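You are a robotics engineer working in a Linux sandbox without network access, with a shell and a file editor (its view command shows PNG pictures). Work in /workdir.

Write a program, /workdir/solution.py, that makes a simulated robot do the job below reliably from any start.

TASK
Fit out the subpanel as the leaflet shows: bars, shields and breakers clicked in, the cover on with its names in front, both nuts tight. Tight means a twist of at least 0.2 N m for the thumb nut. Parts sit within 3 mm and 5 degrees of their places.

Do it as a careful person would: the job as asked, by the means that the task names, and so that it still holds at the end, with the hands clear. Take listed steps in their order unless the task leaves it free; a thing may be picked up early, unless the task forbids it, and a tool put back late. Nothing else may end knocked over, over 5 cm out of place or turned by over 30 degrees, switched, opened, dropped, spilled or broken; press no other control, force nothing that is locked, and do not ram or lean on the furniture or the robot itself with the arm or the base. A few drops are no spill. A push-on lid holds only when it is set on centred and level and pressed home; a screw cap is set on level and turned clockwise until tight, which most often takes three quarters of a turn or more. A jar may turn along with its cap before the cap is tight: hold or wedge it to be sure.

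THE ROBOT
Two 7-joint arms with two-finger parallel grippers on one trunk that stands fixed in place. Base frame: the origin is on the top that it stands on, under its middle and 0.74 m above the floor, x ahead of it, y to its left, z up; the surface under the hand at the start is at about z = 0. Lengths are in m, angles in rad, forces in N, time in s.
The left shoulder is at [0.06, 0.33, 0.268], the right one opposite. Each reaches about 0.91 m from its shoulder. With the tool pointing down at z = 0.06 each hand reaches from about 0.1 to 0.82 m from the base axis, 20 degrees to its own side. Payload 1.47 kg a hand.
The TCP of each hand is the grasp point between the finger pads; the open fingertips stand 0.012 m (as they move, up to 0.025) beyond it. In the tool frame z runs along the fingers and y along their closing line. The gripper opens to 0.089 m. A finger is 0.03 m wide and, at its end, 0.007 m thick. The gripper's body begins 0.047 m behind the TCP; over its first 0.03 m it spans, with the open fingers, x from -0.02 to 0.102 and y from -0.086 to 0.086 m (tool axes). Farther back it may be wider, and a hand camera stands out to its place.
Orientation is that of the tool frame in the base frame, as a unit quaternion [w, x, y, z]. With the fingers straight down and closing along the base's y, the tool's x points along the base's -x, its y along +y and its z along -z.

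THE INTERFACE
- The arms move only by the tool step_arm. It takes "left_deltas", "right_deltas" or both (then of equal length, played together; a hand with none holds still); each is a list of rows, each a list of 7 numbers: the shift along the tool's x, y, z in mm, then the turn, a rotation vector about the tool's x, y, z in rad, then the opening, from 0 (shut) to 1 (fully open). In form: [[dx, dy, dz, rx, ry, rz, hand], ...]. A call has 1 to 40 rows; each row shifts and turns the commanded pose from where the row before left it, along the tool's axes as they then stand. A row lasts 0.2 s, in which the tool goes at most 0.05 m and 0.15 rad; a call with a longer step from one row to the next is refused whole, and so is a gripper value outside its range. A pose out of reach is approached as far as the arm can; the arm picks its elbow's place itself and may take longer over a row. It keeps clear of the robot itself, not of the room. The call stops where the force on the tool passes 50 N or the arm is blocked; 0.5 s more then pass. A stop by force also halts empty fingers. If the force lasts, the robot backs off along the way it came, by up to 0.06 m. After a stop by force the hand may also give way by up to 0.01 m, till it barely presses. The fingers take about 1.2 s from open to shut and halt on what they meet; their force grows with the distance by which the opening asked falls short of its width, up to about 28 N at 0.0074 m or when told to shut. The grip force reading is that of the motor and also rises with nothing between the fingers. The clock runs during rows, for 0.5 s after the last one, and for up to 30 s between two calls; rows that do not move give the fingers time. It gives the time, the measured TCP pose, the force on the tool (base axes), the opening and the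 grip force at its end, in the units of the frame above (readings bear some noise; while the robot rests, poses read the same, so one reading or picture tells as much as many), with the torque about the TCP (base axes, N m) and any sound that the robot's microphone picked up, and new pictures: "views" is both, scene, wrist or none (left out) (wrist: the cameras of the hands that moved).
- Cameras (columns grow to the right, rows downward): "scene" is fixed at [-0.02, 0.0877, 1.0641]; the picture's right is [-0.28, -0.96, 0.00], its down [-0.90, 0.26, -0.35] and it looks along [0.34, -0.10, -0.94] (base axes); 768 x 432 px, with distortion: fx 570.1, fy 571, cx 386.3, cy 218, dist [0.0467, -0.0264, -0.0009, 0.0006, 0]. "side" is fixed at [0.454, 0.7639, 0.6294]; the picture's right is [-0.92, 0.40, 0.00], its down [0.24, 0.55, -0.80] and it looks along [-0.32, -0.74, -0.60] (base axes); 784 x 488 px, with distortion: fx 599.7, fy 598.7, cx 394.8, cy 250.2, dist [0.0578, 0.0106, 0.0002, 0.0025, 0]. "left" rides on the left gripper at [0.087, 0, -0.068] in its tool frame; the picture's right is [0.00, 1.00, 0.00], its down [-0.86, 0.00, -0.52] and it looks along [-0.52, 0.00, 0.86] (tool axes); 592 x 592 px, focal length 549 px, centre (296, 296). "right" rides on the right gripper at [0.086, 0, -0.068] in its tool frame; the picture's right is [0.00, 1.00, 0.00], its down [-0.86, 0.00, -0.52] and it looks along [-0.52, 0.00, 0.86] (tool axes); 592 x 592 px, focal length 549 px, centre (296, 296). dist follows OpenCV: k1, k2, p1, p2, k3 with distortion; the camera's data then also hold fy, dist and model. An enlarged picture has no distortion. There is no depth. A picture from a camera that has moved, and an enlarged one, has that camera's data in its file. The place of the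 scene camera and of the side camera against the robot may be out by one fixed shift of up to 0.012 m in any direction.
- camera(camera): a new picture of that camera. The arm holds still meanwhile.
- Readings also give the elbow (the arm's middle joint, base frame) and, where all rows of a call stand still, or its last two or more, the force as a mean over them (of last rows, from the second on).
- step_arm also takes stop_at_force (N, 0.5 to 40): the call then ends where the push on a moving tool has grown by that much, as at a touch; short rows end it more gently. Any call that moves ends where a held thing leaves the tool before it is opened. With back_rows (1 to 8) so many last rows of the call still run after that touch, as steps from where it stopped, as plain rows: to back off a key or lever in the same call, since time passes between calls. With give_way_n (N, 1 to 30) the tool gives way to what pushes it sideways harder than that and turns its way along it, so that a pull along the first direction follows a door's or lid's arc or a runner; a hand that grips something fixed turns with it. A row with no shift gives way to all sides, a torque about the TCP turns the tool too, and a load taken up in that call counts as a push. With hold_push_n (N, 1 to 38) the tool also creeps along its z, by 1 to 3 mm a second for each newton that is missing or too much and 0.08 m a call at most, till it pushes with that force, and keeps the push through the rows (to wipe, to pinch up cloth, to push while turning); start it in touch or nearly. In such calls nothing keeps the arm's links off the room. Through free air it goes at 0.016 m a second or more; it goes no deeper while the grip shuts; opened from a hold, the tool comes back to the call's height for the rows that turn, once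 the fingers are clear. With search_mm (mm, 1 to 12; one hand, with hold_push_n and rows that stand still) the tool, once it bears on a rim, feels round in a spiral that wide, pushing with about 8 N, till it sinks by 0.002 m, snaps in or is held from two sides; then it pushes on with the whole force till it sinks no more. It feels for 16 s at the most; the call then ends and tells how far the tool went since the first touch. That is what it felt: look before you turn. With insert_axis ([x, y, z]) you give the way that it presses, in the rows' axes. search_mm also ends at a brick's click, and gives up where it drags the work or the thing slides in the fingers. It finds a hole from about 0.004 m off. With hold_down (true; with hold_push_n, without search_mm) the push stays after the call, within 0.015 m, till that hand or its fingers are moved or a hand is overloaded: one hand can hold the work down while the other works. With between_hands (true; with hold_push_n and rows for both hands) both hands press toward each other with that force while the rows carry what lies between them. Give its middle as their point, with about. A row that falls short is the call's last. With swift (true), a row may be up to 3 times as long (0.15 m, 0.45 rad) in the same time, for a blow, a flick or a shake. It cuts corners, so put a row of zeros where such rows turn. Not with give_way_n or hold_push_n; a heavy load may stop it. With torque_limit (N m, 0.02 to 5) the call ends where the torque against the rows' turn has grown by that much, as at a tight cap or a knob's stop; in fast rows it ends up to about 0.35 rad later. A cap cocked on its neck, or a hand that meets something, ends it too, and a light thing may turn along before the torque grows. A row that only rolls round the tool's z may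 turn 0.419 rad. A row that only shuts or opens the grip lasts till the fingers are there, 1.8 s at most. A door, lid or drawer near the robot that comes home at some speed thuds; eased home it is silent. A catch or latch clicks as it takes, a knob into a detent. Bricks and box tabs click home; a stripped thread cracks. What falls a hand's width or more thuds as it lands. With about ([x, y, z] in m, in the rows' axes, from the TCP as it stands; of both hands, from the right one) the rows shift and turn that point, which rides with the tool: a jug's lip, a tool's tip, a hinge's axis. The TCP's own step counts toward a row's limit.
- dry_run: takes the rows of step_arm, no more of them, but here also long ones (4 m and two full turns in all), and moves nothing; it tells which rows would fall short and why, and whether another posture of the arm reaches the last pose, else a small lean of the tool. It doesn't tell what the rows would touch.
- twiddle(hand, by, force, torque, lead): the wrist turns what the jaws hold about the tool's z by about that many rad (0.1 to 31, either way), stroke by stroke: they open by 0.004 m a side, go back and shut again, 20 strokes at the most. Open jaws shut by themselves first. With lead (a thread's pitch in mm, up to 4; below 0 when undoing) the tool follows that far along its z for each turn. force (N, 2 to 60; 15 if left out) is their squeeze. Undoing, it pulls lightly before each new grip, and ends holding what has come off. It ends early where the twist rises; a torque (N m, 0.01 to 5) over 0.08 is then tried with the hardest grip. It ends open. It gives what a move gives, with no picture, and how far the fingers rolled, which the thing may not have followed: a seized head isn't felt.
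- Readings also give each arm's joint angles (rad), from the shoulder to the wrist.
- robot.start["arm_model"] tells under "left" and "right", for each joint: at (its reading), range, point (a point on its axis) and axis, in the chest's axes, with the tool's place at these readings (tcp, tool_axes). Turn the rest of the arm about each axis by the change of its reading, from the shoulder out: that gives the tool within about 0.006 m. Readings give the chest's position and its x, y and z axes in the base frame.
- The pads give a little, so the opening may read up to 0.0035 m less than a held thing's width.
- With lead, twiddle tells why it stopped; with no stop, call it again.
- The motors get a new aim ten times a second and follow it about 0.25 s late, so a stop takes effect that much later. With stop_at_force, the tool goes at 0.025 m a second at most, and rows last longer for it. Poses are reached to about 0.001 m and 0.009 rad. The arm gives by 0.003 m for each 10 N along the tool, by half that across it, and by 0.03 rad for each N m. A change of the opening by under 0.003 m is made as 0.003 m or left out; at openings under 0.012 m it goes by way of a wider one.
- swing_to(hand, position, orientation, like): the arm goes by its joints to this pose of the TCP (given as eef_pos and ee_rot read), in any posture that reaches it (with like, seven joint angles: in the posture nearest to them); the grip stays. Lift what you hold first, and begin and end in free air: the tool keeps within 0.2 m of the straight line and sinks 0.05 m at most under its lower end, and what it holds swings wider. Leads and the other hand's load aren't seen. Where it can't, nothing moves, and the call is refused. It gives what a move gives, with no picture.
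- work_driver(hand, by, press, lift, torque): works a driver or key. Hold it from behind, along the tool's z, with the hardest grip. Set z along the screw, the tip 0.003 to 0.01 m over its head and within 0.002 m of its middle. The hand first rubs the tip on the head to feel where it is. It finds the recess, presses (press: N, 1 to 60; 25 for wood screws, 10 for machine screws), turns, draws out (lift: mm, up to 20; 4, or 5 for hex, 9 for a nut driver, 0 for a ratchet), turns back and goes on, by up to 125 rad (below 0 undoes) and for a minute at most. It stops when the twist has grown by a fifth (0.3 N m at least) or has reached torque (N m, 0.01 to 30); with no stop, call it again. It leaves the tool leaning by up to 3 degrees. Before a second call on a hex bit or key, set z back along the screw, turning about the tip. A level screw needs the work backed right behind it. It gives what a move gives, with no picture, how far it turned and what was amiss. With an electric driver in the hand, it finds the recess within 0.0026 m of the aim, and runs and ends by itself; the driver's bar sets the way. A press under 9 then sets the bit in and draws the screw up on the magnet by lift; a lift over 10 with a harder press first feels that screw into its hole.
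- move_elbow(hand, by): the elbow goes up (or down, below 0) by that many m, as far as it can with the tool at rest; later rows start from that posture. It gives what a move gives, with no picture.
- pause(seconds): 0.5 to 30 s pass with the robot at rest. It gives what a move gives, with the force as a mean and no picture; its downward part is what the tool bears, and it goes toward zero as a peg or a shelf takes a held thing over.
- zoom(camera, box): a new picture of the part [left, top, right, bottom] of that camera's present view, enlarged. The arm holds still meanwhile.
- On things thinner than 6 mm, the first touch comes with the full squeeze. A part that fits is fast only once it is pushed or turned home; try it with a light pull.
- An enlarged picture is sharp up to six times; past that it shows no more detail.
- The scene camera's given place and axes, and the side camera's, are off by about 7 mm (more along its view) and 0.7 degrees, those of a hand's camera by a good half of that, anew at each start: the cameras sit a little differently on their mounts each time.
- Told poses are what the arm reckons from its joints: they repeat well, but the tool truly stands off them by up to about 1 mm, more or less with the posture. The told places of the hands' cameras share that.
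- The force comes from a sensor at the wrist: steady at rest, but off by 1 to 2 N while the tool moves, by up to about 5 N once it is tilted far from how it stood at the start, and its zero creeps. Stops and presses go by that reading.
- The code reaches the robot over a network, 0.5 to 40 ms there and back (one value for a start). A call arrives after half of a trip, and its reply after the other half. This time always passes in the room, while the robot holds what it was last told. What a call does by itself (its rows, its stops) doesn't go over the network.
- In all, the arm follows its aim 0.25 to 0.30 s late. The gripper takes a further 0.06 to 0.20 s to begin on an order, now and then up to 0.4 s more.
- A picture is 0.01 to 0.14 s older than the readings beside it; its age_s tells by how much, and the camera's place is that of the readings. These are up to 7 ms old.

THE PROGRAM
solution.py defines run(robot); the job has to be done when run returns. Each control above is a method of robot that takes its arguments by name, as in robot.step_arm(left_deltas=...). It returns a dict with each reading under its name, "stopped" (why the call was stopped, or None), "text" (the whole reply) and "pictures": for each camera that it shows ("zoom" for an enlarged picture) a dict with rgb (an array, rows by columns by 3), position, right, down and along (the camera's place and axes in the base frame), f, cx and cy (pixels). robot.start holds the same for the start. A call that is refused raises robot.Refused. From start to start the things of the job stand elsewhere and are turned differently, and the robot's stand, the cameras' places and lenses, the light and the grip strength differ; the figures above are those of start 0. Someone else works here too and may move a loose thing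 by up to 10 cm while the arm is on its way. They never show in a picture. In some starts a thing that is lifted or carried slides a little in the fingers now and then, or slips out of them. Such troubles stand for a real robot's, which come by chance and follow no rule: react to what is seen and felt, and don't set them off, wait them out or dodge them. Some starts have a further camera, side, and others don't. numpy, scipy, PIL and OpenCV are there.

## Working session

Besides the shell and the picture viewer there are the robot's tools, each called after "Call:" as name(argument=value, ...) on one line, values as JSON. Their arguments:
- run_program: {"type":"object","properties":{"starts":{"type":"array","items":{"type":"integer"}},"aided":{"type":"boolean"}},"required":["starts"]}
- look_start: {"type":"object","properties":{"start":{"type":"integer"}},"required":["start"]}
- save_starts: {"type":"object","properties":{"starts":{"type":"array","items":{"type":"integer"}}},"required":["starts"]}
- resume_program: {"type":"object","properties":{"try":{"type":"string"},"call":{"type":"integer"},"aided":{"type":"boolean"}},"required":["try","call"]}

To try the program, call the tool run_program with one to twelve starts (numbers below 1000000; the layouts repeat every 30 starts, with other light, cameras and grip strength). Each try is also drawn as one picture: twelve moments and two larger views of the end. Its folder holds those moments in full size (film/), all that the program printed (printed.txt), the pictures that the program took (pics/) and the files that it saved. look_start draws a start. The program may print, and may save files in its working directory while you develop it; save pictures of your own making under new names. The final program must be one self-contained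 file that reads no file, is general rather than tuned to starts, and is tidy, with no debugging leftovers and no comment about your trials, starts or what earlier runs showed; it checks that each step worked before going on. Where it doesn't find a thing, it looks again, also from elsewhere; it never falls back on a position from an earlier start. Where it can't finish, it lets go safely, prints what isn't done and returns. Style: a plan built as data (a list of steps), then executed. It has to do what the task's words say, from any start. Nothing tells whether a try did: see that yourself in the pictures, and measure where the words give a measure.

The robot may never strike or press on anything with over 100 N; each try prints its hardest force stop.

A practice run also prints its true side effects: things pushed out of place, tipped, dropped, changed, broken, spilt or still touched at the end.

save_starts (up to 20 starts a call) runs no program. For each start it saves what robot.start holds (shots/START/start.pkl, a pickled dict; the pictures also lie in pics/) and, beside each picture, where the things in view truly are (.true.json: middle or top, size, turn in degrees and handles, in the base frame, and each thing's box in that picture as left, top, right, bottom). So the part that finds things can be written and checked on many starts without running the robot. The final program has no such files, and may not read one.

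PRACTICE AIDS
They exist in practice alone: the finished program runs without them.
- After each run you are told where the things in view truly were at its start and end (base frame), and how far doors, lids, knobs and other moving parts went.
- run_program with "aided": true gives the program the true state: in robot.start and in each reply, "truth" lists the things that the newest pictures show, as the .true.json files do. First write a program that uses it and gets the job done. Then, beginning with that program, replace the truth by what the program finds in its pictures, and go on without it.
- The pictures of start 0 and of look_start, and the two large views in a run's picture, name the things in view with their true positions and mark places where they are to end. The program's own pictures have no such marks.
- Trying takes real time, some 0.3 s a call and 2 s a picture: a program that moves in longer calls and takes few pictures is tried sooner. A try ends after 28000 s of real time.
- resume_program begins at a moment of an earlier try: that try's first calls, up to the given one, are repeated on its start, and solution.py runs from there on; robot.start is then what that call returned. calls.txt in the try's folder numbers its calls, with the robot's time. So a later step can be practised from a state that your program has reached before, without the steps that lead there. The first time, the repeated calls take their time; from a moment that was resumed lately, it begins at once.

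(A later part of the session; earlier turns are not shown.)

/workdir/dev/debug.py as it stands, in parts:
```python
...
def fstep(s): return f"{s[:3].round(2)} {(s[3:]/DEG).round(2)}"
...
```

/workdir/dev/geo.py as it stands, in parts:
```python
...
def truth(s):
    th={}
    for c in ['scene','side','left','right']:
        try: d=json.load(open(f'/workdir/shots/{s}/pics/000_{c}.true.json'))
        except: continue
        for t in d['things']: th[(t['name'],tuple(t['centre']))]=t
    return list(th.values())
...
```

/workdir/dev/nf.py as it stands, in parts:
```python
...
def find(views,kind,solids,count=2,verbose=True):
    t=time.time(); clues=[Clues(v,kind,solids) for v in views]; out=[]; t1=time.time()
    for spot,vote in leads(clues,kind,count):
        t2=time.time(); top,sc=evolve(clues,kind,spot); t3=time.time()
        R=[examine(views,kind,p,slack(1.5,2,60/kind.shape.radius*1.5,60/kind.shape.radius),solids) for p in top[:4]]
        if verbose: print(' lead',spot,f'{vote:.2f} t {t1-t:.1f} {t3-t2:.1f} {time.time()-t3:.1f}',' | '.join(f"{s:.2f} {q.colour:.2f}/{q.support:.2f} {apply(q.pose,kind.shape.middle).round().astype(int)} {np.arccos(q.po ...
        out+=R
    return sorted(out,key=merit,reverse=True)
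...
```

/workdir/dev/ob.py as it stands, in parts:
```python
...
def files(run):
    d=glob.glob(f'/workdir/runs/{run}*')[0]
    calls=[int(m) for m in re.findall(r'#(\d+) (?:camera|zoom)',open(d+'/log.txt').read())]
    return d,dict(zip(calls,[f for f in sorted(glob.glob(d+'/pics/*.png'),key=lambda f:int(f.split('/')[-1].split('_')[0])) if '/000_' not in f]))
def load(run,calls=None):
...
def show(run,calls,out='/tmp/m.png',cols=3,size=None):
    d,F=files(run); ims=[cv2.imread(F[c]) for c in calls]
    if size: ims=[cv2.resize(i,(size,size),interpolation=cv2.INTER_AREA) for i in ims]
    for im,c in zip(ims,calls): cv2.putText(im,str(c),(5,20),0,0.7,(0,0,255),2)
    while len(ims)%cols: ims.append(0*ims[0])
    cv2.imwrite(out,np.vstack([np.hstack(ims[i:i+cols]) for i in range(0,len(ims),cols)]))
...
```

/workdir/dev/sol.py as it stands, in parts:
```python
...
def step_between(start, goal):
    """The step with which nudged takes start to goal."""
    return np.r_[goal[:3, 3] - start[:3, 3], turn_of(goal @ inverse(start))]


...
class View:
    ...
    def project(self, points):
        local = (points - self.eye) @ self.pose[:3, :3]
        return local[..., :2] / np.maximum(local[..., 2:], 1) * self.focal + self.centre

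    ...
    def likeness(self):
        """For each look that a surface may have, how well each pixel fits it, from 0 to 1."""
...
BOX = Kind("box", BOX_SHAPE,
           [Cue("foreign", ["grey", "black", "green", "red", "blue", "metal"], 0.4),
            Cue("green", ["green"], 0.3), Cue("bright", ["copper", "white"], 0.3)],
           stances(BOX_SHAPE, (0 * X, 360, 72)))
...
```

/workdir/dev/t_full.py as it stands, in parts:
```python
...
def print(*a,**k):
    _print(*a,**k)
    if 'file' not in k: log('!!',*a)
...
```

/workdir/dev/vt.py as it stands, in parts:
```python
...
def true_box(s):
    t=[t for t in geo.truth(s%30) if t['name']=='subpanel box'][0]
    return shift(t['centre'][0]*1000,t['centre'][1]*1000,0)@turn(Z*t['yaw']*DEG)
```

Call:
run_program(starts=[9,2,5,10,12,15], aided=true)

```text
start 9: the program ran to its end; ended at 151 s after 50 calls; force stops 0; side effects: none; picture: runs/020_start9/film.png
truly, at the start (base frame, m): subpanel box middle [0.287, -0.09, 0.036], turned -15.0 degrees; panel cover middle [0.352, 0.189, 0.037], turned -95.0 degrees; neutral bar middle [0.202, 0.147, 0.02], turned -95.0 degrees; ground bar middle [0.212, 0.256, 0.02], turned -95.0 degrees; lug shield middle [0.195, -0.293, 0.019], turned -84.0 degrees; lug shield middle [0.201, -0.353, 0.019], turned -84.0 degrees; thirty amp breaker middle [0.394, -0.332, 0.039], turned -84.0 degrees; twenty amp breaker middle [0.288, -0.405, 0.039], turned -84.0 degrees; fifteen amp breaker middle [0.407, -0.456, 0.039], turned -84.0 degrees; fifteen amp breaker middle [0.276, -0.282, 0.039], turned -84.0 degrees; twenty amp breaker middle [0.388, -0.271, 0.039], turned -84.0 degrees; thirty amp breaker middle [0.282, -0.344, 0.039], turned -84.0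 degrees; twenty amp breaker middle [0.401, -0.394, 0.039], turned -84.0 degrees; fifteen amp breaker middle [0.294, -0.467, 0.039], turned -84.0 degrees; thumb nut middle [0.207, -0.413, 0.017], turned -84.0 degrees; thumb nut middle [0.212, -0.472, 0.017], turned -84.0 degrees
truly, at the end (base frame, m): subpanel box middle [0.287, -0.09, 0.036], turned -15.0 degrees; panel cover middle [0.352, 0.189, 0.037], turned -95.0 degrees; neutral bar middle [0.202, 0.147, 0.02], turned -95.0 degrees; ground bar middle [0.212, 0.256, 0.02], turned -95.0 degrees; lug shield middle [0.195, -0.293, 0.019], turned -84.0 degrees; lug shield middle [0.201, -0.353, 0.019], turned -84.0 degrees; thirty amp breaker middle [0.394, -0.332, 0.039], turned -84.0 degrees; twenty amp breaker middle [0.288, -0.405, 0.039], turned -84.0 degrees; fifteen amp breaker middle [0.407, -0.456, 0.039], turned -84.0 degrees; fifteen amp breaker middle [0.276, -0.282, 0.039], turned -84.0 degrees; twenty amp breaker middle [0.388, -0.271, 0.039], turned -84.0 degrees; thirty amp breaker middle [0.282, -0.344, 0.039], turned -84.0 degrees; twenty amp breaker middle [0.401, -0.394, 0.039], turned -84.0 degrees; fifteen amp breaker middle [0.294, -0.467, 0.039], turned -84.0 degrees; thumb nut middle [0.207, -0.413, 0.017], turned -84.0 degrees; thumb nut middle [0.212, -0.472, 0.017], turned -84.0 degrees
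neutral bar in the white socket: no grip reaches the neutral bar
neutral bar in the white socket: no grip reaches the neutral bar
neutral bar in the white socket: no grip reaches the neutral bar
neutral bar in the white socket: no grip reaches the neutral bar
neutral bar in the white socket: no grip reaches the neutral bar
neutral bar in the white socket: no grip reaches the neutral bar
Stopping: neutral bar in the white socket failed 6 times.
Not done: neutral bar in the white socket; ground bar in the green socket; shield on lug 1; shield on lug 2; 30 A breaker in slot 1; 20 A breaker in slot 2; 15 A breaker in slot 3; 15 A breaker in slot 4; 20 A breaker in slot 5; 30 A breaker in slot 6; 20 A breaker in slot 7; 15 A breaker in slot 8; cover on; nut 1 tight; nut 2 tight

start 2: the program ran to its end; ended at 984 s after 414 calls; force stops 0; side effects: none; picture: runs/020_start2/film.png
truly, at the start (base frame, m): subpanel box middle [0.356, 0.123, 0.036], turned 87.0 degrees; panel cover middle [0.343, 0.417, 0.037], turned -84.0 degrees; neutral bar middle [0.204, 0.348, 0.02], turned -84.0 degrees; ground bar middle [0.192, 0.446, 0.015], turned 83.0 degrees; lug shield middle [0.216, -0.077, 0.019], turned -93.0 degrees; lug shield middle [0.194, -0.124, 0.019], turned -149.0 degrees; thirty amp breaker middle [0.407, -0.148, 0.039], turned -93.0 degrees; twenty amp breaker middle [0.291, -0.203, 0.039], turned -93.0 degrees; fifteen amp breaker middle [0.393, -0.268, 0.021], turned 97.0 degrees; fifteen amp breaker middle [0.28, -0.091, 0.021], turned 78.0 degrees; twenty amp breaker middle [0.407, -0.071, 0.021], turned -95.0 degrees; thirty amp breaker middle [0.295, -0.141, 0.039], turned -93.0 degrees; twenty amp breaker middle [0.404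, -0.21, 0.039], turned -93.0 degrees; fifteen amp breaker middle [0.287, -0.265, 0.039], turned -93.0 degrees; thumb nut middle [0.209, -0.197, 0.017], turned -93.0 degrees; thumb nut middle [0.188, -0.262, 0.017], turned -98.0 degrees
truly, at the end (base frame, m): subpanel box middle [0.356, 0.124, 0.036], turned 86.0 degrees; panel cover middle [0.356, 0.122, 0.068], turned 86.0 degrees; neutral bar middle [0.412, 0.054, 0.033], turned 86.0 degrees; ground bar middle [0.419, 0.156, 0.033], turned -94.0 degrees; lug shield middle [0.298, 0.162, 0.032], turned -81.0 degrees; lug shield middle [0.293, 0.093, 0.032], turned -79.0 degrees; thirty amp breaker middle [0.35, 0.035, 0.044], turned 86.0 degrees; twenty amp breaker middle [0.351, 0.06, 0.044], turned 86.0 degrees; fifteen amp breaker middle [0.361, 0.212, 0.044], turned 86.0 degrees; fifteen amp breaker middle [0.355, 0.111, 0.044], turned 86.0 degrees; twenty amp breaker middle [0.36, 0.187, 0.044], turned 86.0 degrees; thirty amp breaker middle [0.358, 0.162, 0.044], turned 86.0 degrees; twenty amp breaker middle [0.356, 0.136, 0.044], turned 86.0 degrees; fifteen amp breaker middle [0.353, 0.086, 0.044], turned 86.0 degrees; thumb nut middle [0.285, 0.025, 0.067], turned -78.0 degrees; thumb nut middle [0.426, 0.222, 0.067], turned 150.0 degrees
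The subpanel is fitted out.

start 5: the program ran to its end; ended at 992 s after 419 calls; force stops 0; side effects: none; picture: runs/020_start5/film.png
truly, at the start (base frame, m): subpanel box middle [0.269, 0.042, 0.036], turned 167.0 degrees; panel cover middle [0.338, 0.305, 0.037], turned -89.0 degrees; neutral bar middle [0.194, 0.248, 0.02], turned -89.0 degrees; ground bar middle [0.203, 0.372, 0.015], turned 119.0 degrees; lug shield middle [0.219, -0.188, 0.019], turned -87.0 degrees; lug shield middle [0.207, -0.238, 0.019], turned -137.0 degrees; thirty amp breaker middle [0.406, -0.239, 0.021], turned 84.0 degrees; twenty amp breaker middle [0.307, -0.305, 0.039], turned -87.0 degrees; fifteen amp breaker middle [0.436, -0.36, 0.021], turned 51.0 degrees; fifteen amp breaker middle [0.3, -0.181, 0.039], turned -87.0 degrees; twenty amp breaker middle [0.413, -0.175, 0.039], turned -87.0 degrees; thirty amp breaker middle [0.304, -0.243, 0.039], turned -87.0 degrees; twenty amp breaker middle [0.42, -0.299, 0.039], turned -87.0 degrees; fifteen amp breaker middle [0.303, -0.379, 0.021], turned -95.0 degrees; thumb nut middle [0.225, -0.308, 0.017], turned -87.0 degrees; thumb nut middle [0.228, -0.368, 0.017], turned -87.0 degrees
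truly, at the end (base frame, m): subpanel box middle [0.268, 0.043, 0.036], turned 166.0 degrees; panel cover middle [0.267, 0.044, 0.068], turned 166.0 degrees; neutral bar middle [0.347, 0.086, 0.033], turned -14.0 degrees; ground bar middle [0.248, 0.11, 0.033], turned -13.0 degrees; lug shield middle [0.288, -0.024, 0.032], turned -116.0 degrees; lug shield middle [0.22, -0.007, 0.032], turned -164.0 degrees; thirty amp breaker middle [0.231, 0.052, 0.044], turned 167.0 degrees; twenty amp breaker middle [0.207, 0.058, 0.044], turned 166.0 degrees; fifteen amp breaker middle [0.281, 0.04, 0.044], turned 166.0 degrees; fifteen amp breaker middle [0.305, 0.034, 0.044], turned 166.0 degrees; twenty amp breaker middle [0.33, 0.028, 0.044], turned 167.0 degrees; thirty amp breaker middle [0.355, 0.022, 0.044], turned 166.0 degrees; twenty amp breaker middle [0.256, 0.046, 0.044], turned 167.0 degrees; fifteen amp breaker middle [0.182, 0.064, 0.044], turned 166.0 degrees; thumb nut middle [0.353, -0.044, 0.067], turned -167.0 degrees; thumb nut middle [0.183, 0.129, 0.067], turned -19.0 degrees
shield on lug 2: the lug shield does not go into its seat
The subpanel is fitted out.

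start 10: the program ran to its end; ended at 966 s after 411 calls; force stops 0; side effects: none; picture: runs/020_start10/film.png
truly, at the start (base frame, m): subpanel box middle [0.294, -0.019, 0.036], turned -4.0 degrees; panel cover middle [0.371, 0.297, 0.037], turned -92.0 degrees; neutral bar middle [0.221, 0.259, 0.015], turned 106.0 degrees; ground bar middle [0.217, 0.349, 0.015], turned -59.0 degrees; lug shield middle [0.218, -0.216, 0.019], turned -89.0 degrees; lug shield middle [0.218, -0.276, 0.019], turned -89.0 degrees; thirty amp breaker middle [0.402, -0.278, 0.021], turned 96.0 degrees; twenty amp breaker middle [0.301, -0.336, 0.039], turned -89.0 degrees; fifteen amp breaker middle [0.415, -0.397, 0.039], turned -89.0 degrees; fifteen amp breaker middle [0.276, -0.203, 0.021], turned 58.0 degrees; twenty amp breaker middle [0.413, -0.211, 0.039], turned -89.0 degrees; thirty amp breaker middle [0.3, -0.274, 0.039], turned -89.0 degrees; twenty amp breaker middle [0.414, -0.335, 0.039], turned -89.0 degrees; fifteen amp breaker middle [0.302, -0.398, 0.039], turned -89.0 degrees; thumb nut middle [0.229, -0.342, 0.017], turned 20.0 degrees; thumb nut middle [0.22, -0.396, 0.017], turned -89.0 degrees
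truly, at the end (base frame, m): subpanel box middle [0.294, -0.019, 0.036], turned -4.0 degrees; panel cover middle [0.295, -0.019, 0.068], turned -4.0 degrees; neutral bar middle [0.224, -0.076, 0.033], turned 176.0 degrees; ground bar middle [0.326, -0.082, 0.033], turned -4.0 degrees; lug shield middle [0.263, 0.043, 0.032], turned 176.0 degrees; lug shield middle [0.333, 0.038, 0.032], turned -153.0 degrees; thirty amp breaker middle [0.332, -0.022, 0.044], turned -4.0 degrees; twenty amp breaker middle [0.307, -0.02, 0.044], turned -4.0 degrees; fifteen amp breaker middle [0.281, -0.018, 0.044], turned -4.0 degrees; fifteen amp breaker middle [0.383, -0.025, 0.044], turned -4.0 degrees; twenty amp breaker middle [0.231, -0.015, 0.044], turned -4.0 degrees; thirty amp breaker middle [0.205, -0.013, 0.044], turned -4.0 degrees; twenty amp breaker middle [0.357, -0.023, 0.044], turned -4.0 degrees; fifteen amp breaker middle [0.256, -0.017, 0.044], turned -4.0 degrees; thumb nut middle [0.196, 0.052, 0.067], turned -144.0 degrees; thumb nut middle [0.392, -0.09, 0.067], turned -34.0 degrees
neutral bar in the white socket: the neutral bar is not in the fingers
The subpanel is fitted out.

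start 12: the program ran to its end; ended at 998 s after 419 calls; force stops 0; side effects: none; picture: runs/020_start12/film.png
truly, at the start (base frame, m): subpanel box middle [0.333, 0.007, 0.036], turned 134.0 degrees; panel cover middle [0.375, 0.3, 0.037], turned -90.0 degrees; neutral bar middle [0.23, 0.245, 0.02], turned -90.0 degrees; ground bar middle [0.23, 0.355, 0.02], turned -90.0 degrees; lug shield middle [0.201, -0.209, 0.019], turned 67.0 degrees; lug shield middle [0.209, -0.249, 0.019], turned -91.0 degrees; thirty amp breaker middle [0.404, -0.251, 0.039], turned -91.0 degrees; twenty amp breaker middle [0.29, -0.311, 0.039], turned -91.0 degrees; fifteen amp breaker middle [0.388, -0.384, 0.021], turned 61.0 degrees; fifteen amp breaker middle [0.3, -0.183, 0.021], turned -41.0 degrees; twenty amp breaker middle [0.415, -0.201, 0.021], turned -60.0 degrees; thirty amp breaker middle [0.291, -0.249, 0.039], turned -91.0 degrees; twenty amp breaker middle [0.403, -0.313, 0.039], turned -91.0 degrees; fifteen amp breaker middle [0.289, -0.373, 0.039], turned -91.0 degrees; thumb nut middle [0.208, -0.309, 0.017], turned -91.0 degrees; thumb nut middle [0.207, -0.369, 0.017], turned -91.0 degrees
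truly, at the end (base frame, m): subpanel box middle [0.332, 0.007, 0.036], turned 134.0 degrees; panel cover middle [0.333, 0.006, 0.068], turned 134.0 degrees; lug shield middle [0.314, -0.06, 0.032], turned -14.0 degrees; lug shield middle [0.265, -0.009, 0.032], turned -32.0 degrees; thirty amp breaker middle [0.306, 0.035, 0.044], turned 135.0 degrees; twenty amp breaker middle [0.324, 0.016, 0.044], turned 134.0 degrees; fifteen amp breaker middle [0.27, 0.071, 0.044], turned 135.0 degrees; fifteen amp breaker middle [0.341, -0.002, 0.044], turned 134.0 degrees; twenty amp breaker middle [0.288, 0.053, 0.044], turned 134.0 degrees; thirty amp breaker middle [0.395, -0.056, 0.044], turned 134.0 degrees; twenty amp breaker middle [0.377, -0.038, 0.044], turned 134.0 degrees; fifteen amp breaker middle [0.359, -0.02, 0.044], turned 134.0 degrees; thumb nut middle [0.359, -0.111, 0.067], turned 171.0 degrees; thumb nut middle [0.306, 0.126, 0.067], turned -46.0 degrees
ground bar in the green socket: the left arm was stopped (stopped in row 12 (left hand): the force on the tool changed by as much as was asked; the commanded pose now lies on the row's line, as far along as the tool got)
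ground bar in the green socket: the ground bar is not where it was
nut 1 tight: the left hand fell short
The subpanel is fitted out.

start 15: the program ran to its end; ended at 252 s after 119 calls; force stops 2, the hardest at 50 N; side effects: none; picture: runs/020_start15/film.png
truly, at the start (base frame, m): subpanel box middle [0.305, 0.134, 0.036], turned -1.0 degrees; panel cover middle [0.348, 0.424, 0.037], turned -86.0 degrees; neutral bar middle [0.207, 0.359, 0.02], turned -86.0 degrees; ground bar middle [0.2, 0.469, 0.02], turned -86.0 degrees; lug shield middle [0.231, -0.114, 0.019], turned -95.0 degrees; lug shield middle [0.226, -0.174, 0.019], turned -95.0 degrees; thirty amp breaker middle [0.421, -0.188, 0.039], turned -95.0 degrees; twenty amp breaker middle [0.303, -0.241, 0.039], turned -95.0 degrees; fifteen amp breaker middle [0.411, -0.312, 0.039], turned -95.0 degrees; fifteen amp breaker middle [0.304, -0.093, 0.021], turned -16.0 degrees; twenty amp breaker middle [0.434, -0.111, 0.021], turned -30.0 degrees; thirty amp breaker middle [0.308, -0.179, 0.039], turned -95.0 degrees; twenty amp breaker middle [0.416, -0.25, 0.039], turned -95.0 degrees; fifteen amp breaker middle [0.298, -0.303, 0.039], turned -95.0 degrees; thumb nut middle [0.222, -0.234, 0.017], turned -95.0 degrees; thumb nut middle [0.21, -0.301, 0.017], turned 41.0 degrees
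truly, at the end (base frame, m): subpanel box middle [0.305, 0.134, 0.036], turned -1.0 degrees; panel cover middle [0.348, 0.424, 0.037], turned -86.0 degrees; neutral bar middle [0.207, 0.359, 0.02], turned -86.0 degrees; ground bar middle [0.238, 0.074, 0.033], turned 179.0 degrees; lug shield middle [0.231, -0.114, 0.019], turned -95.0 degrees; lug shield middle [0.226, -0.174, 0.019], turned -95.0 degrees; thirty amp breaker middle [0.421, -0.188, 0.039], turned -95.0 degrees; twenty amp breaker middle [0.303, -0.241, 0.039], turned -95.0 degrees; fifteen amp breaker middle [0.411, -0.312, 0.039], turned -95.0 degrees; fifteen amp breaker middle [0.304, -0.093, 0.021], turned -16.0 degrees; twenty amp breaker middle [0.434, -0.111, 0.021], turned -30.0 degrees; thirty amp breaker middle [0.308, -0.179, 0.039], turned -95.0 degrees; twenty amp breaker middle [0.416, -0.25, 0.039], turned -95.0 degrees; fifteen amp breaker middle [0.298, -0.303, 0.039], turned -95.0 degrees; thumb nut middle [0.222, -0.234, 0.017], turned -95.0 degrees; thumb nut middle [0.21, -0.301, 0.017], turned 41.0 degrees
neutral bar in the white socket: the neutral bar did not click
neutral bar in the white socket: the neutral bar did not click
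neutral bar in the white socket: the neutral bar did not click
neutral bar in the white socket: the neutral bar did not click
neutral bar in the white socket: the neutral bar did not click
neutral bar in the white socket: the neutral bar did not click
Stopping: neutral bar in the white socket failed 6 times.
Not done: neutral bar in the white socket; ground bar in the green socket; shield on lug 1; shield on lug 2; 30 A breaker in slot 1; 20 A breaker in slot 2; 15 A breaker in slot 3; 15 A breaker in slot 4; 20 A breaker in slot 5; 30 A breaker in slot 6; 20 A breaker in slot 7; 15 A breaker in slot 8; cover on; nut 1 tight; nut 2 tight
```

```bash
cd /workdir/runs; for s in 9 15; do echo "=== $s"; grep -E "sightings|found|lost|survey|!!" 020_start$s/log.txt | cut -c1-260 | head -32; done
```

```text
=== 9
   sightings box 8.5s 0.64/0.37 [286 -83  51] | 0.65/0.36 [286 -83  51] | 0.63/0.36 [290 -84  52] | 0.63/0.36 [289 -84  52]
   still lost box [310.  20.  36.] ERR [ 23. 110.   0.] tilt 0/0
   sightings box 0.0s 
   still lost box [310.  20.  36.] ERR [ 23. 110.   0.] tilt 0/0
   sightings box 8.1s 
   still lost box [310.  20.  36.] ERR [ 23. 110.   0.] tilt 0/0
   sightings box 8.6s 0.85/0.67 [281 -86  45] | 0.73/0.36 [287 -96  68] | 0.73/0.36 [287 -96  68] | 0.50/0.35 [ 310 -102   58]
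   found box [281.2 -86.   44.7] ERR [-5.8  4.   8.7] tilt 0/0
   sightings leaflet 0.7s 0.67/0.88 [597 -79 135] | 0.48/0.60 [ 601 -134  134]
   found leaflet [597.  -79.5 134.9] 
   sightings cover 4.5s 0.58/0.53 [345 186  33] | 0.61/0.49 [346 195  36] | 0.68/0.40 [348 187  49] | 0.67/0.39 [348 188  49]
   sightings neutral bar 4.7s 0.42/0.92 [318 200   7] | 0.49/0.70 [208 147  46] | 0.51/0.68 [209 152  46] | 0.43/0.63 [296 206  13]
   sightings ground bar 2.9s 0.68/0.60 [216 251  44] | 0.68/0.59 [216 251  44] | 0.38/0.72 [208 147  46] | 0.38/0.70 [208 147  46]
   found cover [345.  186.3  32.6] ERR [-7.  -2.7 -4.4] tilt 0/1
   found neutral bar [318.3 200.2   6.6] ERR [116.3  53.2 -13.4] tilt 0/90
   found ground bar [216.5 250.8  44.2] ERR [ 4.5 -5.2 24.2] tilt 0/0
   sightings 30 A breaker 4.3s 0.73/0.77 [ 281 -344   39] | 0.73/0.76 [ 281 -344   39] | 0.73/0.75 [ 394 -333   39] | 0.73/0.75 [ 394 -333   39] | 0.73/0.75 [ 394 -333   39]
   sightings 20 A breaker 3.2s 0.80/0.86 [ 388 -271   38] | 0.69/0.80 [ 400 -395   40] | 0.70/0.80 [ 400 -395   40] | 0.67/0.78 [ 287 -406   39] | 0.38/0.38 [ 416 -394   48]
   sightings 15 A breaker 3.4s 0.82/0.89 [ 406 -457   39] | 0.82/0.89 [ 406 -457   39] | 0.82/0.88 [ 293 -468   39] | 0.86/0.84 [ 275 -282   38] | 0.55/0.75 [ 406 -457   39] | 0.51/0.72 [ 293 -468   39]
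   sightings lug shield 2.2s 0.93/0.80 [ 199 -353   17] | 0.93/0.80 [ 199 -353   17] | 0.93/0.80 [ 199 -353   18] | 0.85/0.82 [ 193 -293   17] | 0.85/0.82 [ 193 -293   17]
   sightings thumb nut 0.9s 0.76/0.81 [ 211 -473   16] | 0.78/0.78 [ 205 -413   16] | 0.21/0.42 [  90 -418   14] | 0.20/0.42 [  88 -419   12]
   found 30 A breaker [ 394.  -332.7   39.1] ERR [ 0.  -0.7  0.1] tilt 0/0
   found 20 A breaker [ 287.4 -405.8   39.4] ERR [-0.6 -0.8  0.4] tilt 0/1
   found 15 A breaker [ 275.1 -282.    38.4] ERR [-0.9 -0.  -0.6] tilt 0/0
   found 15 A breaker [ 293.4 -467.8   39. ] ERR [-0.6 -0.8 -0. ] tilt 0/1
   found 20 A breaker [ 400.1 -394.6   39.5] ERR [-0.9 -0.6  0.5] tilt 0/0
   found 30 A breaker [ 281.2 -344.    38.9] ERR [-0.8  0.  -0.1] tilt 0/0
   found 20 A breaker [ 388.  -270.8   38.3] ERR [-0.   0.2 -0.7] tilt 0/0
   found 15 A breaker [ 406.4 -456.5   39. ] ERR [-0.6 -0.5  0. ] tilt 0/0
   found lug shield [ 193.3 -293.1   17.1] ERR [-1.7 -0.1 -1.9] tilt 0/0
   found thumb nut [ 205.4 -413.    16.4] ERR [-1.6 -0.  -0.6] tilt 0/0
   found lug shield [ 199.3 -353.1   17.4] ERR [-1.7 -0.1 -1.6] tilt 0/0
=== 15
   sightings box 5.8s 0.82/0.53 [306 135  37] | 0.82/0.53 [306 135  37] | 0.53/0.41 [331 131  37]
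   found box [306.3 134.7  37.3] ERR [1.3 0.7 1.3] tilt 0/0
   sightings leaflet 0.6s 0.67/0.83 [586 109 138]
   found leaflet [586.1 108.6 138.1] 
   sightings cover 3.0s 0.88/0.84 [348 423  37] | 0.88/0.84 [348 423  37] | 0.88/0.84 [348 423  37] | 0.88/0.84 [348 423  37]
   sightings neutral bar 4.3s 0.40/0.72 [200 468  21] | 0.47/0.65 [206 356  15] | 0.45/0.67 [208 356  20] | 0.40/0.67 [199 467  18]
   sightings ground bar 4.0s 0.34/0.66 [208 356  20] | 0.34/0.66 [208 356  20] | 0.34/0.65 [206 356  15] | 0.35/0.65 [206 356  15]
   found cover [348.5 423.1  36.9] ERR [ 0.5 -0.9 -0.1] tilt 0/0
   found neutral bar [200.  467.7  20.6] ERR [ -7.  108.7   0.6] tilt 0/0
   still lost ground bar [290.  423.   11.5] ERR [ 90.  -46.   -8.5] tilt 0/0
   sightings ground bar 2.9s 0.35/0.70 [208 358  22]
   still lost ground bar [290.  423.   11.5] ERR [ 90.  -46.   -8.5] tilt 0/0
   sightings ground bar 3.7s 0.37/0.73 [206 359  19] | 0.35/0.71 [206 356  16] | 0.35/0.71 [206 356  16] | 0.35/0.70 [206 356  16]
   found ground bar [206.3 358.8  18.6] ERR [   6.3 -110.2   -1.4] tilt 0/1
   sightings 30 A breaker 4.1s 0.81/0.84 [ 422 -187   37] | 0.81/0.84 [ 422 -187   37] | 0.75/0.81 [ 309 -179   38] | 0.75/0.81 [ 309 -179   38] | 0.75/0.80 [ 309 -179   38]
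   sightings 20 A breaker 3.5s 0.86/0.90 [ 434 -109   20] | 0.84/0.86 [ 434 -109   19] | 0.68/0.81 [ 418 -249   37] | 0.71/0.78 [ 304 -241   38] | 0.71/0.78 [ 304 -241   38] | 0.49/0.72 [ 418 -249   37]
   sightings 15 A breaker 5.3s 0.90/0.89 [304 -92  19] | 0.90/0.89 [304 -92  19] | 0.90/0.89 [304 -92  19] | 0.89/0.85 [304 -92  19] | 0.89/0.86 [304 -92  19] | 0.89/0.85 [304 -92  19]
   sightings lug shield 2.2s 0.88/0.82 [ 231 -114   17] | 0.88/0.82 [ 231 -114   17] | 0.88/0.82 [ 231 -114   17] | 0.81/0.83 [ 227 -174   17] | 0.81/0.83 [ 227 -174   17]
   sightings thumb nut 1.1s 0.66/0.81 [ 222 -234   15] | 0.66/0.77 [ 211 -301   15] | 0.41/0.45 [ 210 -303   14] | 0.40/0.44 [ 210 -303   16] | 0.27/0.37 [ 225 -234   20]
   found 30 A breaker [ 308.8 -179.    37.8] ERR [ 0.8 -0.  -1.2] tilt 0/1
   found 20 A breaker [ 304.2 -241.    37.8] ERR [ 1.2  0.  -1.2] tilt 0/0
   found 15 A breaker [ 299.7 -303.    37.8] ERR [ 1.7 -0.  -1.2] tilt 0/0
   found 15 A breaker [ 412.7 -311.2   38.1] ERR [ 1.7  0.8 -0.9] tilt 0/0
   found 20 A breaker [ 417.7 -249.4   37.4] ERR [ 1.7  0.6 -1.6] tilt 0/0
   found 30 A breaker [ 422.4 -187.4   36.9] ERR [ 1.4  0.6 -2.1] tilt 0/1
   found 20 A breaker [ 434.  -108.7   19.7] ERR [-0.   2.3 -1.3] tilt 90/90
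   found 15 A breaker [303.6 -92.   19.1] ERR [-0.4  1.  -1.9] tilt 90/91
   found lug shield [ 226.5 -173.7   16.9] ERR [ 0.5  0.3 -2.1] tilt 0/0
   found thumb nut [ 211.2 -301.4   15.5] ERR [ 1.2 -0.4 -1.5] tilt 0/0
   found lug shield [ 230.9 -113.6   17. ] ERR [-0.1  0.4 -2. ] tilt 0/0
   found thumb nut [ 222.2 -233.8   15.4] ERR [ 0.2  0.2 -1.6] tilt 0/0
survey 45s ['30', '20', '15', '15', '20', '30', '20', '15'] ['[1.2 1.6 2.6] r[ 0.1  0.1 -0. ]', '[-0.9  0.2 -9.9] r[0.1 0.1 0.1]']
```

```bash
cd /workdir/dev; grep -n "camera" ../runs/020_start9/log.txt | head -30 | tr '\n' ' '; echo; grep -n "camera" ../runs/020_start15/log.txt | head -30 | tr '\n' ' '; grep survey ../runs/020_start*/log.txt; python3 - <<'E'
from ob import *
d,F=files('020_start9'); c=sorted(F); print(c); show('020_start9',c[:15],cols=5,size=380)
E
```

```text
6:  #6 camera {'camera': 'left'}  8:  #8 camera {'camera': 'left'}  14:  #10 camera {'camera': 'left'}  16:  #12 camera {'camera': 'left'}  22:  #16 camera {'camera': 'right'}  24:  #18 camera {'camera': 'right'}  30:  #22 camera {'camera': 'left'}  34:  #24 camera {'camera': 'left'}  36:  #26 camera {'camera': 'left'}  38:  #28 camera {'camera': 'left'}  40:  #30 camera {'camera': 'left'}  42:  #32 camera {'camera': 'left'}  44:  #34 camera {'camera': 'left'}  53:  #37 camera {'camera': 'right'}  55:  #39 camera {'camera': 'right'}  57:  #41 camera {'camera': 'right'}  59:  #43 camera {'camera': 'right'}  61:  #45 camera {'camera': 'right'}  63:  #47 camera {'camera': 'right'}  82:  #49 camera {'camera': 'right'}  
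6:  #6 camera {'camera': 'left'}  8:  #8 camera {'camera': 'left'}  12:  #10 camera {'camera': 'left'}  16:  #12 camera {'camera': 'left'}  18:  #14 camera {'camera': 'left'}  20:  #16 camera {'camera': 'left'}  22:  #18 camera {'camera': 'left'}  24:  #20 camera {'camera': 'left'}  26:  #22 camera {'camera': 'left'}  34:  #24 camera {'camera': 'left'}  36:  #26 camera {'camera': 'left'}  40:  #28 camera {'camera': 'left'}  42:  #30 camera {'camera': 'left'}  49:  #35 camera {'camera': 'right'}  51:  #37 camera {'camera': 'right'}  53:  #39 camera {'camera': 'right'}  55:  #41 camera {'camera': 'right'}  57:  #43 camera {'camera': 'right'}  59:  #45 camera {'camera': 'right'}  78:  #47 camera {'camera': 'right'}  86:  #52 camera {'camera': 'left'}  93:  #58 camera {'camera': 'left'}  ../runs/020_start10/log.txt:survey 31s ['30', '20', '15', '15', '20', '30', '20', '15'] ['[-2.8 -3.2 -1.6] r[-0.4  0.1  0.2]', '[-0.5 -0.4 -3.8] r[0.2 0.2 0.1]']
../runs/020_start12/log.txt:survey 33s ['30', '20', '15', '15', '20', '30', '20', '15'] ['[-0.3 -1.5 13.7] r[-0.1  0.2  0.1]', '[-1.8 -3.6  2.2] r[ 0.3 -0.1  0. ]']
../runs/020_start15/log.txt:survey 45s ['30', '20', '15', '15', '20', '30', '20', '15'] ['[1.2 1.6 2.6] r[ 0.1  0.1 -0. ]', '[-0.9  0.2 -9.9] r[0.1 0.1 0.1]']
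../runs/020_start2/log.txt:survey 34s ['30', '20', '15', '15', '20', '30', '20', '15'] ['[-1.4 -2.6 -0.4] r[-0.2  0.4  0.2]', '[1.1 4.1 6.1] r[-0.4 -0.1 -0.1]']
../runs/020_start5/log.txt:survey 32s ['30', '20', '15', '15', '20', '30', '20', '15'] ['[-1.6 -0.9  4.2] r[-0.   0.1  0.2]', '[ 1.3  1.7 -1.4] r[0.2 0.3 0.1]']
../runs/020_start9/log.txt:survey 56s ['30', '20', '15', '15', '20', '30', '20', '15'] ['[-1.8 -7.5 -1.2] r[-0.9 -0.  -0. ]', '[ 1.8 -6.   7.7] r[ 0.3 -0.1 -0.1]']
[6, 8, 10, 12, 16, 18, 22, 24, 26, 28, 30, 32, 34, 37, 39, 41, 43, 45, 47, 49]
```

View /tmp/m.png

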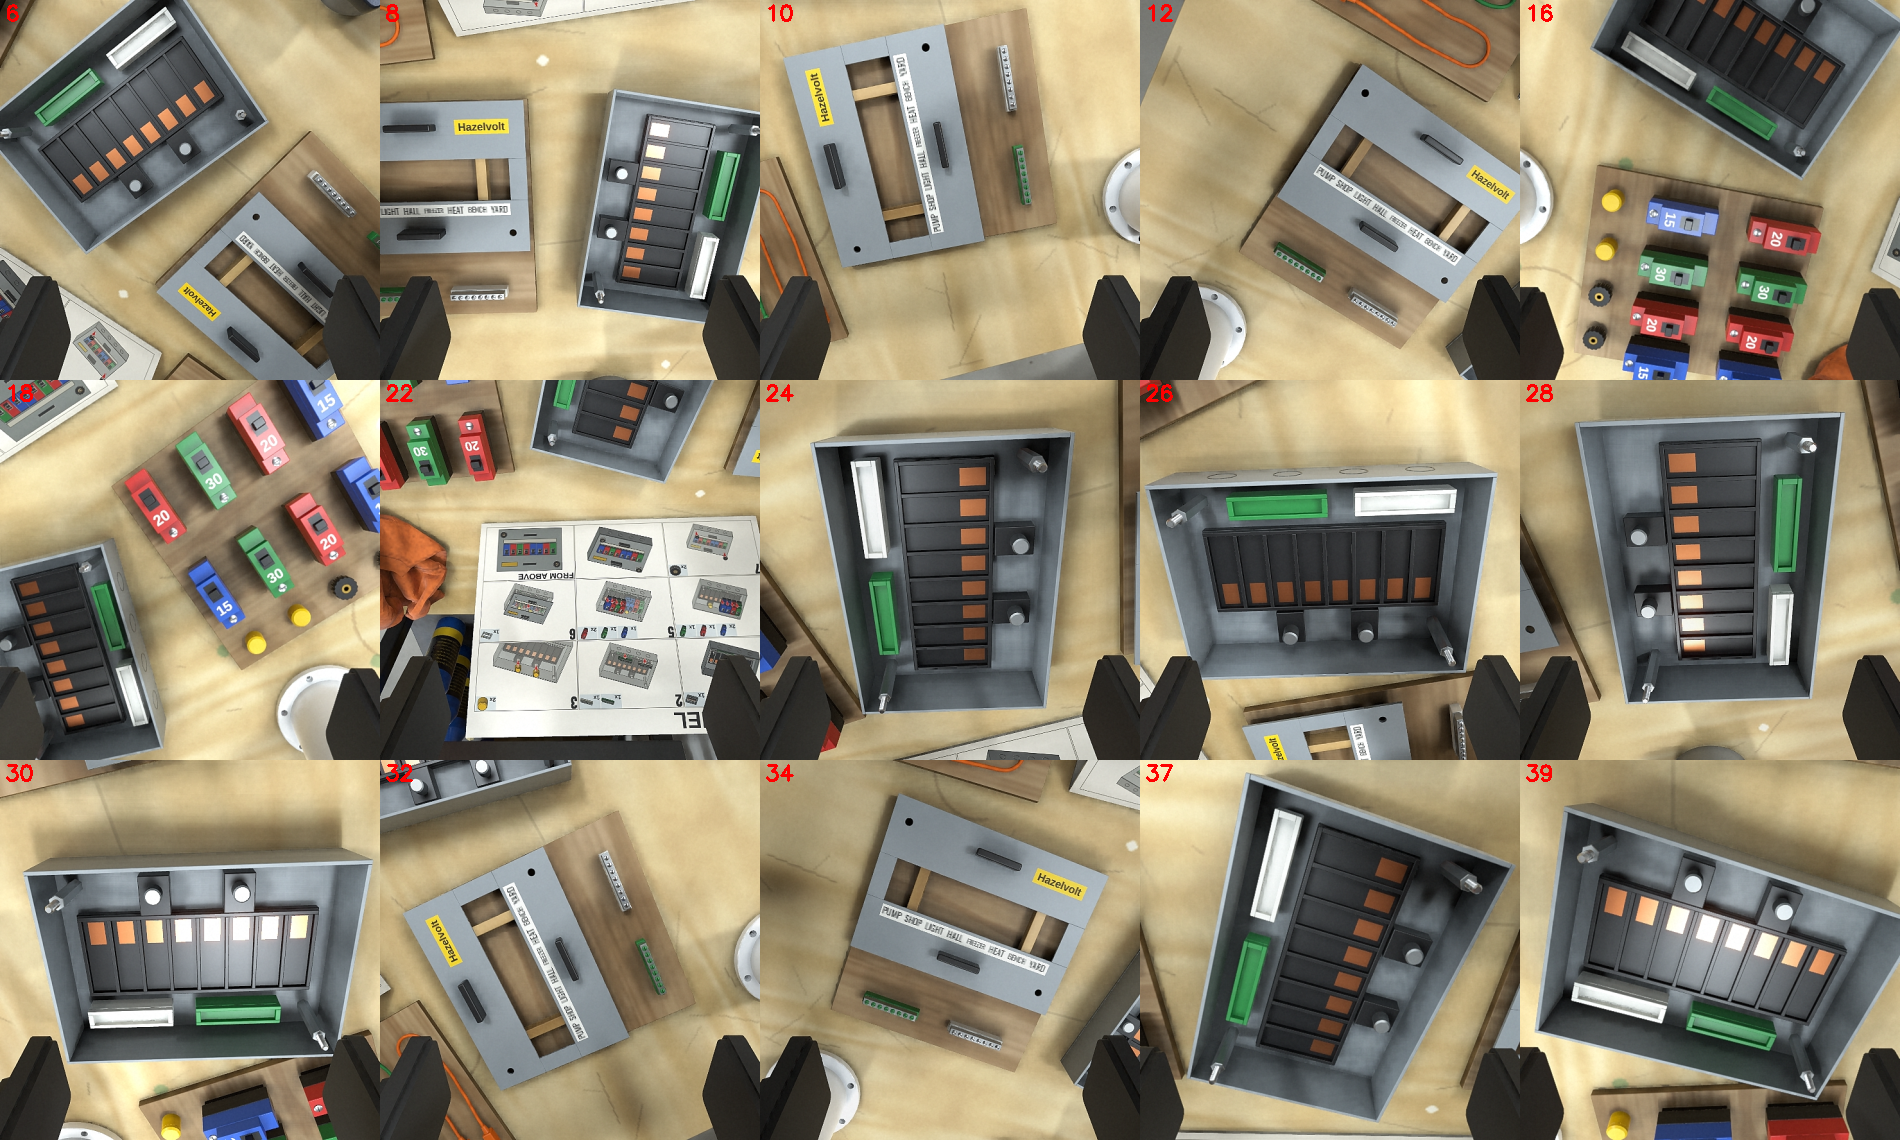

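```bash
cd /workdir/dev; cat > tb.py <<'E'
from nf import *
RUNS=['016_start1','018_start0','018_start3','020_start9','020_start2','020_start5','020_start10','020_start12','020_start15']
def tb(s):
    return true_box(int(s.split('start')[1]))
if __name__=='__main__':
  for run in RUNS[3:6]:
    d,F=files(run); V=load(run,sorted(F)[:4])
    for c,v in V.items():
        t=time.time(); R=find([v],BOX,[],1,False)
        print(run,c,f'{time.time()-t:.1f}s',' | '.join(f"{q.colour:.2f}/{q.support:.2f} {fstep(step_between(tb(run),q.pose))}" for q in R[:2]))
E
python3 tb.py
```

```text
020_start9 6 1.0s 0.86/0.78 [ 4.6   5.48 -4.28] [-0.3  -0.13  0.28] | 0.57/0.59 [29.01 -0.43 -3.61] [0.79 0.53 0.32]
020_start9 8 0.8s 0.83/0.79 [-8.43 -1.65 -3.76] [0.14 0.04 0.28] | 0.65/0.39 [ 1.43  0.68 21.58] [ -3.68 -11.15   1.7 ]
020_start9 10 0.8s 0.19/0.25 [ 64.41 289.35  21.78] [-5.8  -0.73 98.74] | 0.15/0.23 [ 62.7  285.36  14.27] [  4.4   -2.1  -79.78]
020_start9 12 0.8s 0.23/0.25 [ 60.16 275.16  23.48] [ -6.67  -4.6  100.02] | 0.18/0.26 [ 67.89 274.17  51.92] [24.69 17.51 98.19]
020_start2 6 0.8s 0.91/0.72 [ 0.7   0.32 -1.2 ] [-0.44 -0.31 -0.24] | 0.63/0.34 [ -6.22 -12.6   26.29] [-9.39 -0.32 -0.43]
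020_start2 8 0.8s 0.92/0.75 [-1.39  2.1   1.39] [ 0.25 -0.38 -0.24] | 0.68/0.59 [ 0.22 27.42  1.7 ] [ 0.17 -0.76 -0.27]
020_start2 10 0.8s 0.14/0.30 [192.76 -12.88 123.74] [-73.93   9.95 162.69] | 0.10/0.25 [170.71 -17.4  138.66] [  50.06    1.65 -170.6 ]
020_start2 12 0.9s 0.78/0.52 [-0.06 -0.16  1.14] [-0.24 -2.39 -0.06] | 0.51/0.30 [-6.22 -4.87 23.24] [-10.86   3.43  -2.41]
020_start5 6 0.8s 0.91/0.79 [-0.37 -0.35  4.15] [-0.18 -0.02 -0.35] | 0.86/0.48 [ 0.59 -2.24 12.13] [-2.33 -5.75 -1.13]
020_start5 8 0.8s 0.90/0.75 [ 0.26 -1.21  4.23] [ 0.31 -0.15 -0.35] | 0.73/0.41 [ 8.25  0.02 21.16] [-3.15 -8.32  1.66]
020_start5 10 0.7s 0.09/0.29 [368.71 -96.88  39.97] [ 18.03 -18.41 -77.86] | 0.09/0.27 [349.65 -91.31  57.88] [ 16.9   -6.15 -71.55]
020_start5 12 0.8s 0.93/0.83 [-0.69  0.07  4.18] [-0.14 -0.04 -0.39] | 0.34/0.61 [-0.74  0.09  4.26] [  0.03   0.39 179.62]
```

```bash
cd /workdir/dev; cat > tb2.py <<'E'
from tb import *
rows=[]
for run in RUNS:
    s=int(run.split('start')[1]); d,F=files(run); V=load(run,[c for c in sorted(F) if c<40])
    T={t['name']:np.array(t['centre'])*1000 for t in geo.truth(s)}
    vs=[v for v in V.values() if v.o['side']=='left' and any(t.kind.name=='cover' and t.lost for t in v.things)][:2]
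    row=[]
    for v in vs:
        for n in ('neutral bar','ground bar'):
            p=tuple(map(float,v.project(T[n])))
            row.append(cv2.resize(cv2.getRectSubPix(v.rgb[...,::-1].astype(np.uint8).copy(),(110,110),p),None,fx=1.8,fy=1.8,interpolation=cv2.INTER_CUBIC))
            L=np.dstack([v.likeness['grey'],v.likeness['green'],v.likeness['white']])*255
            row.append(cv2.resize(cv2.getRectSubPix(L.astype(np.uint8),(110,110),p),None,fx=1.8,fy=1.8))
    rows.append(np.hstack(row))
cv2.imwrite('/tmp/m.png',np.vstack(rows))
E
python3 tb2.py
```

```text
(no output)
```

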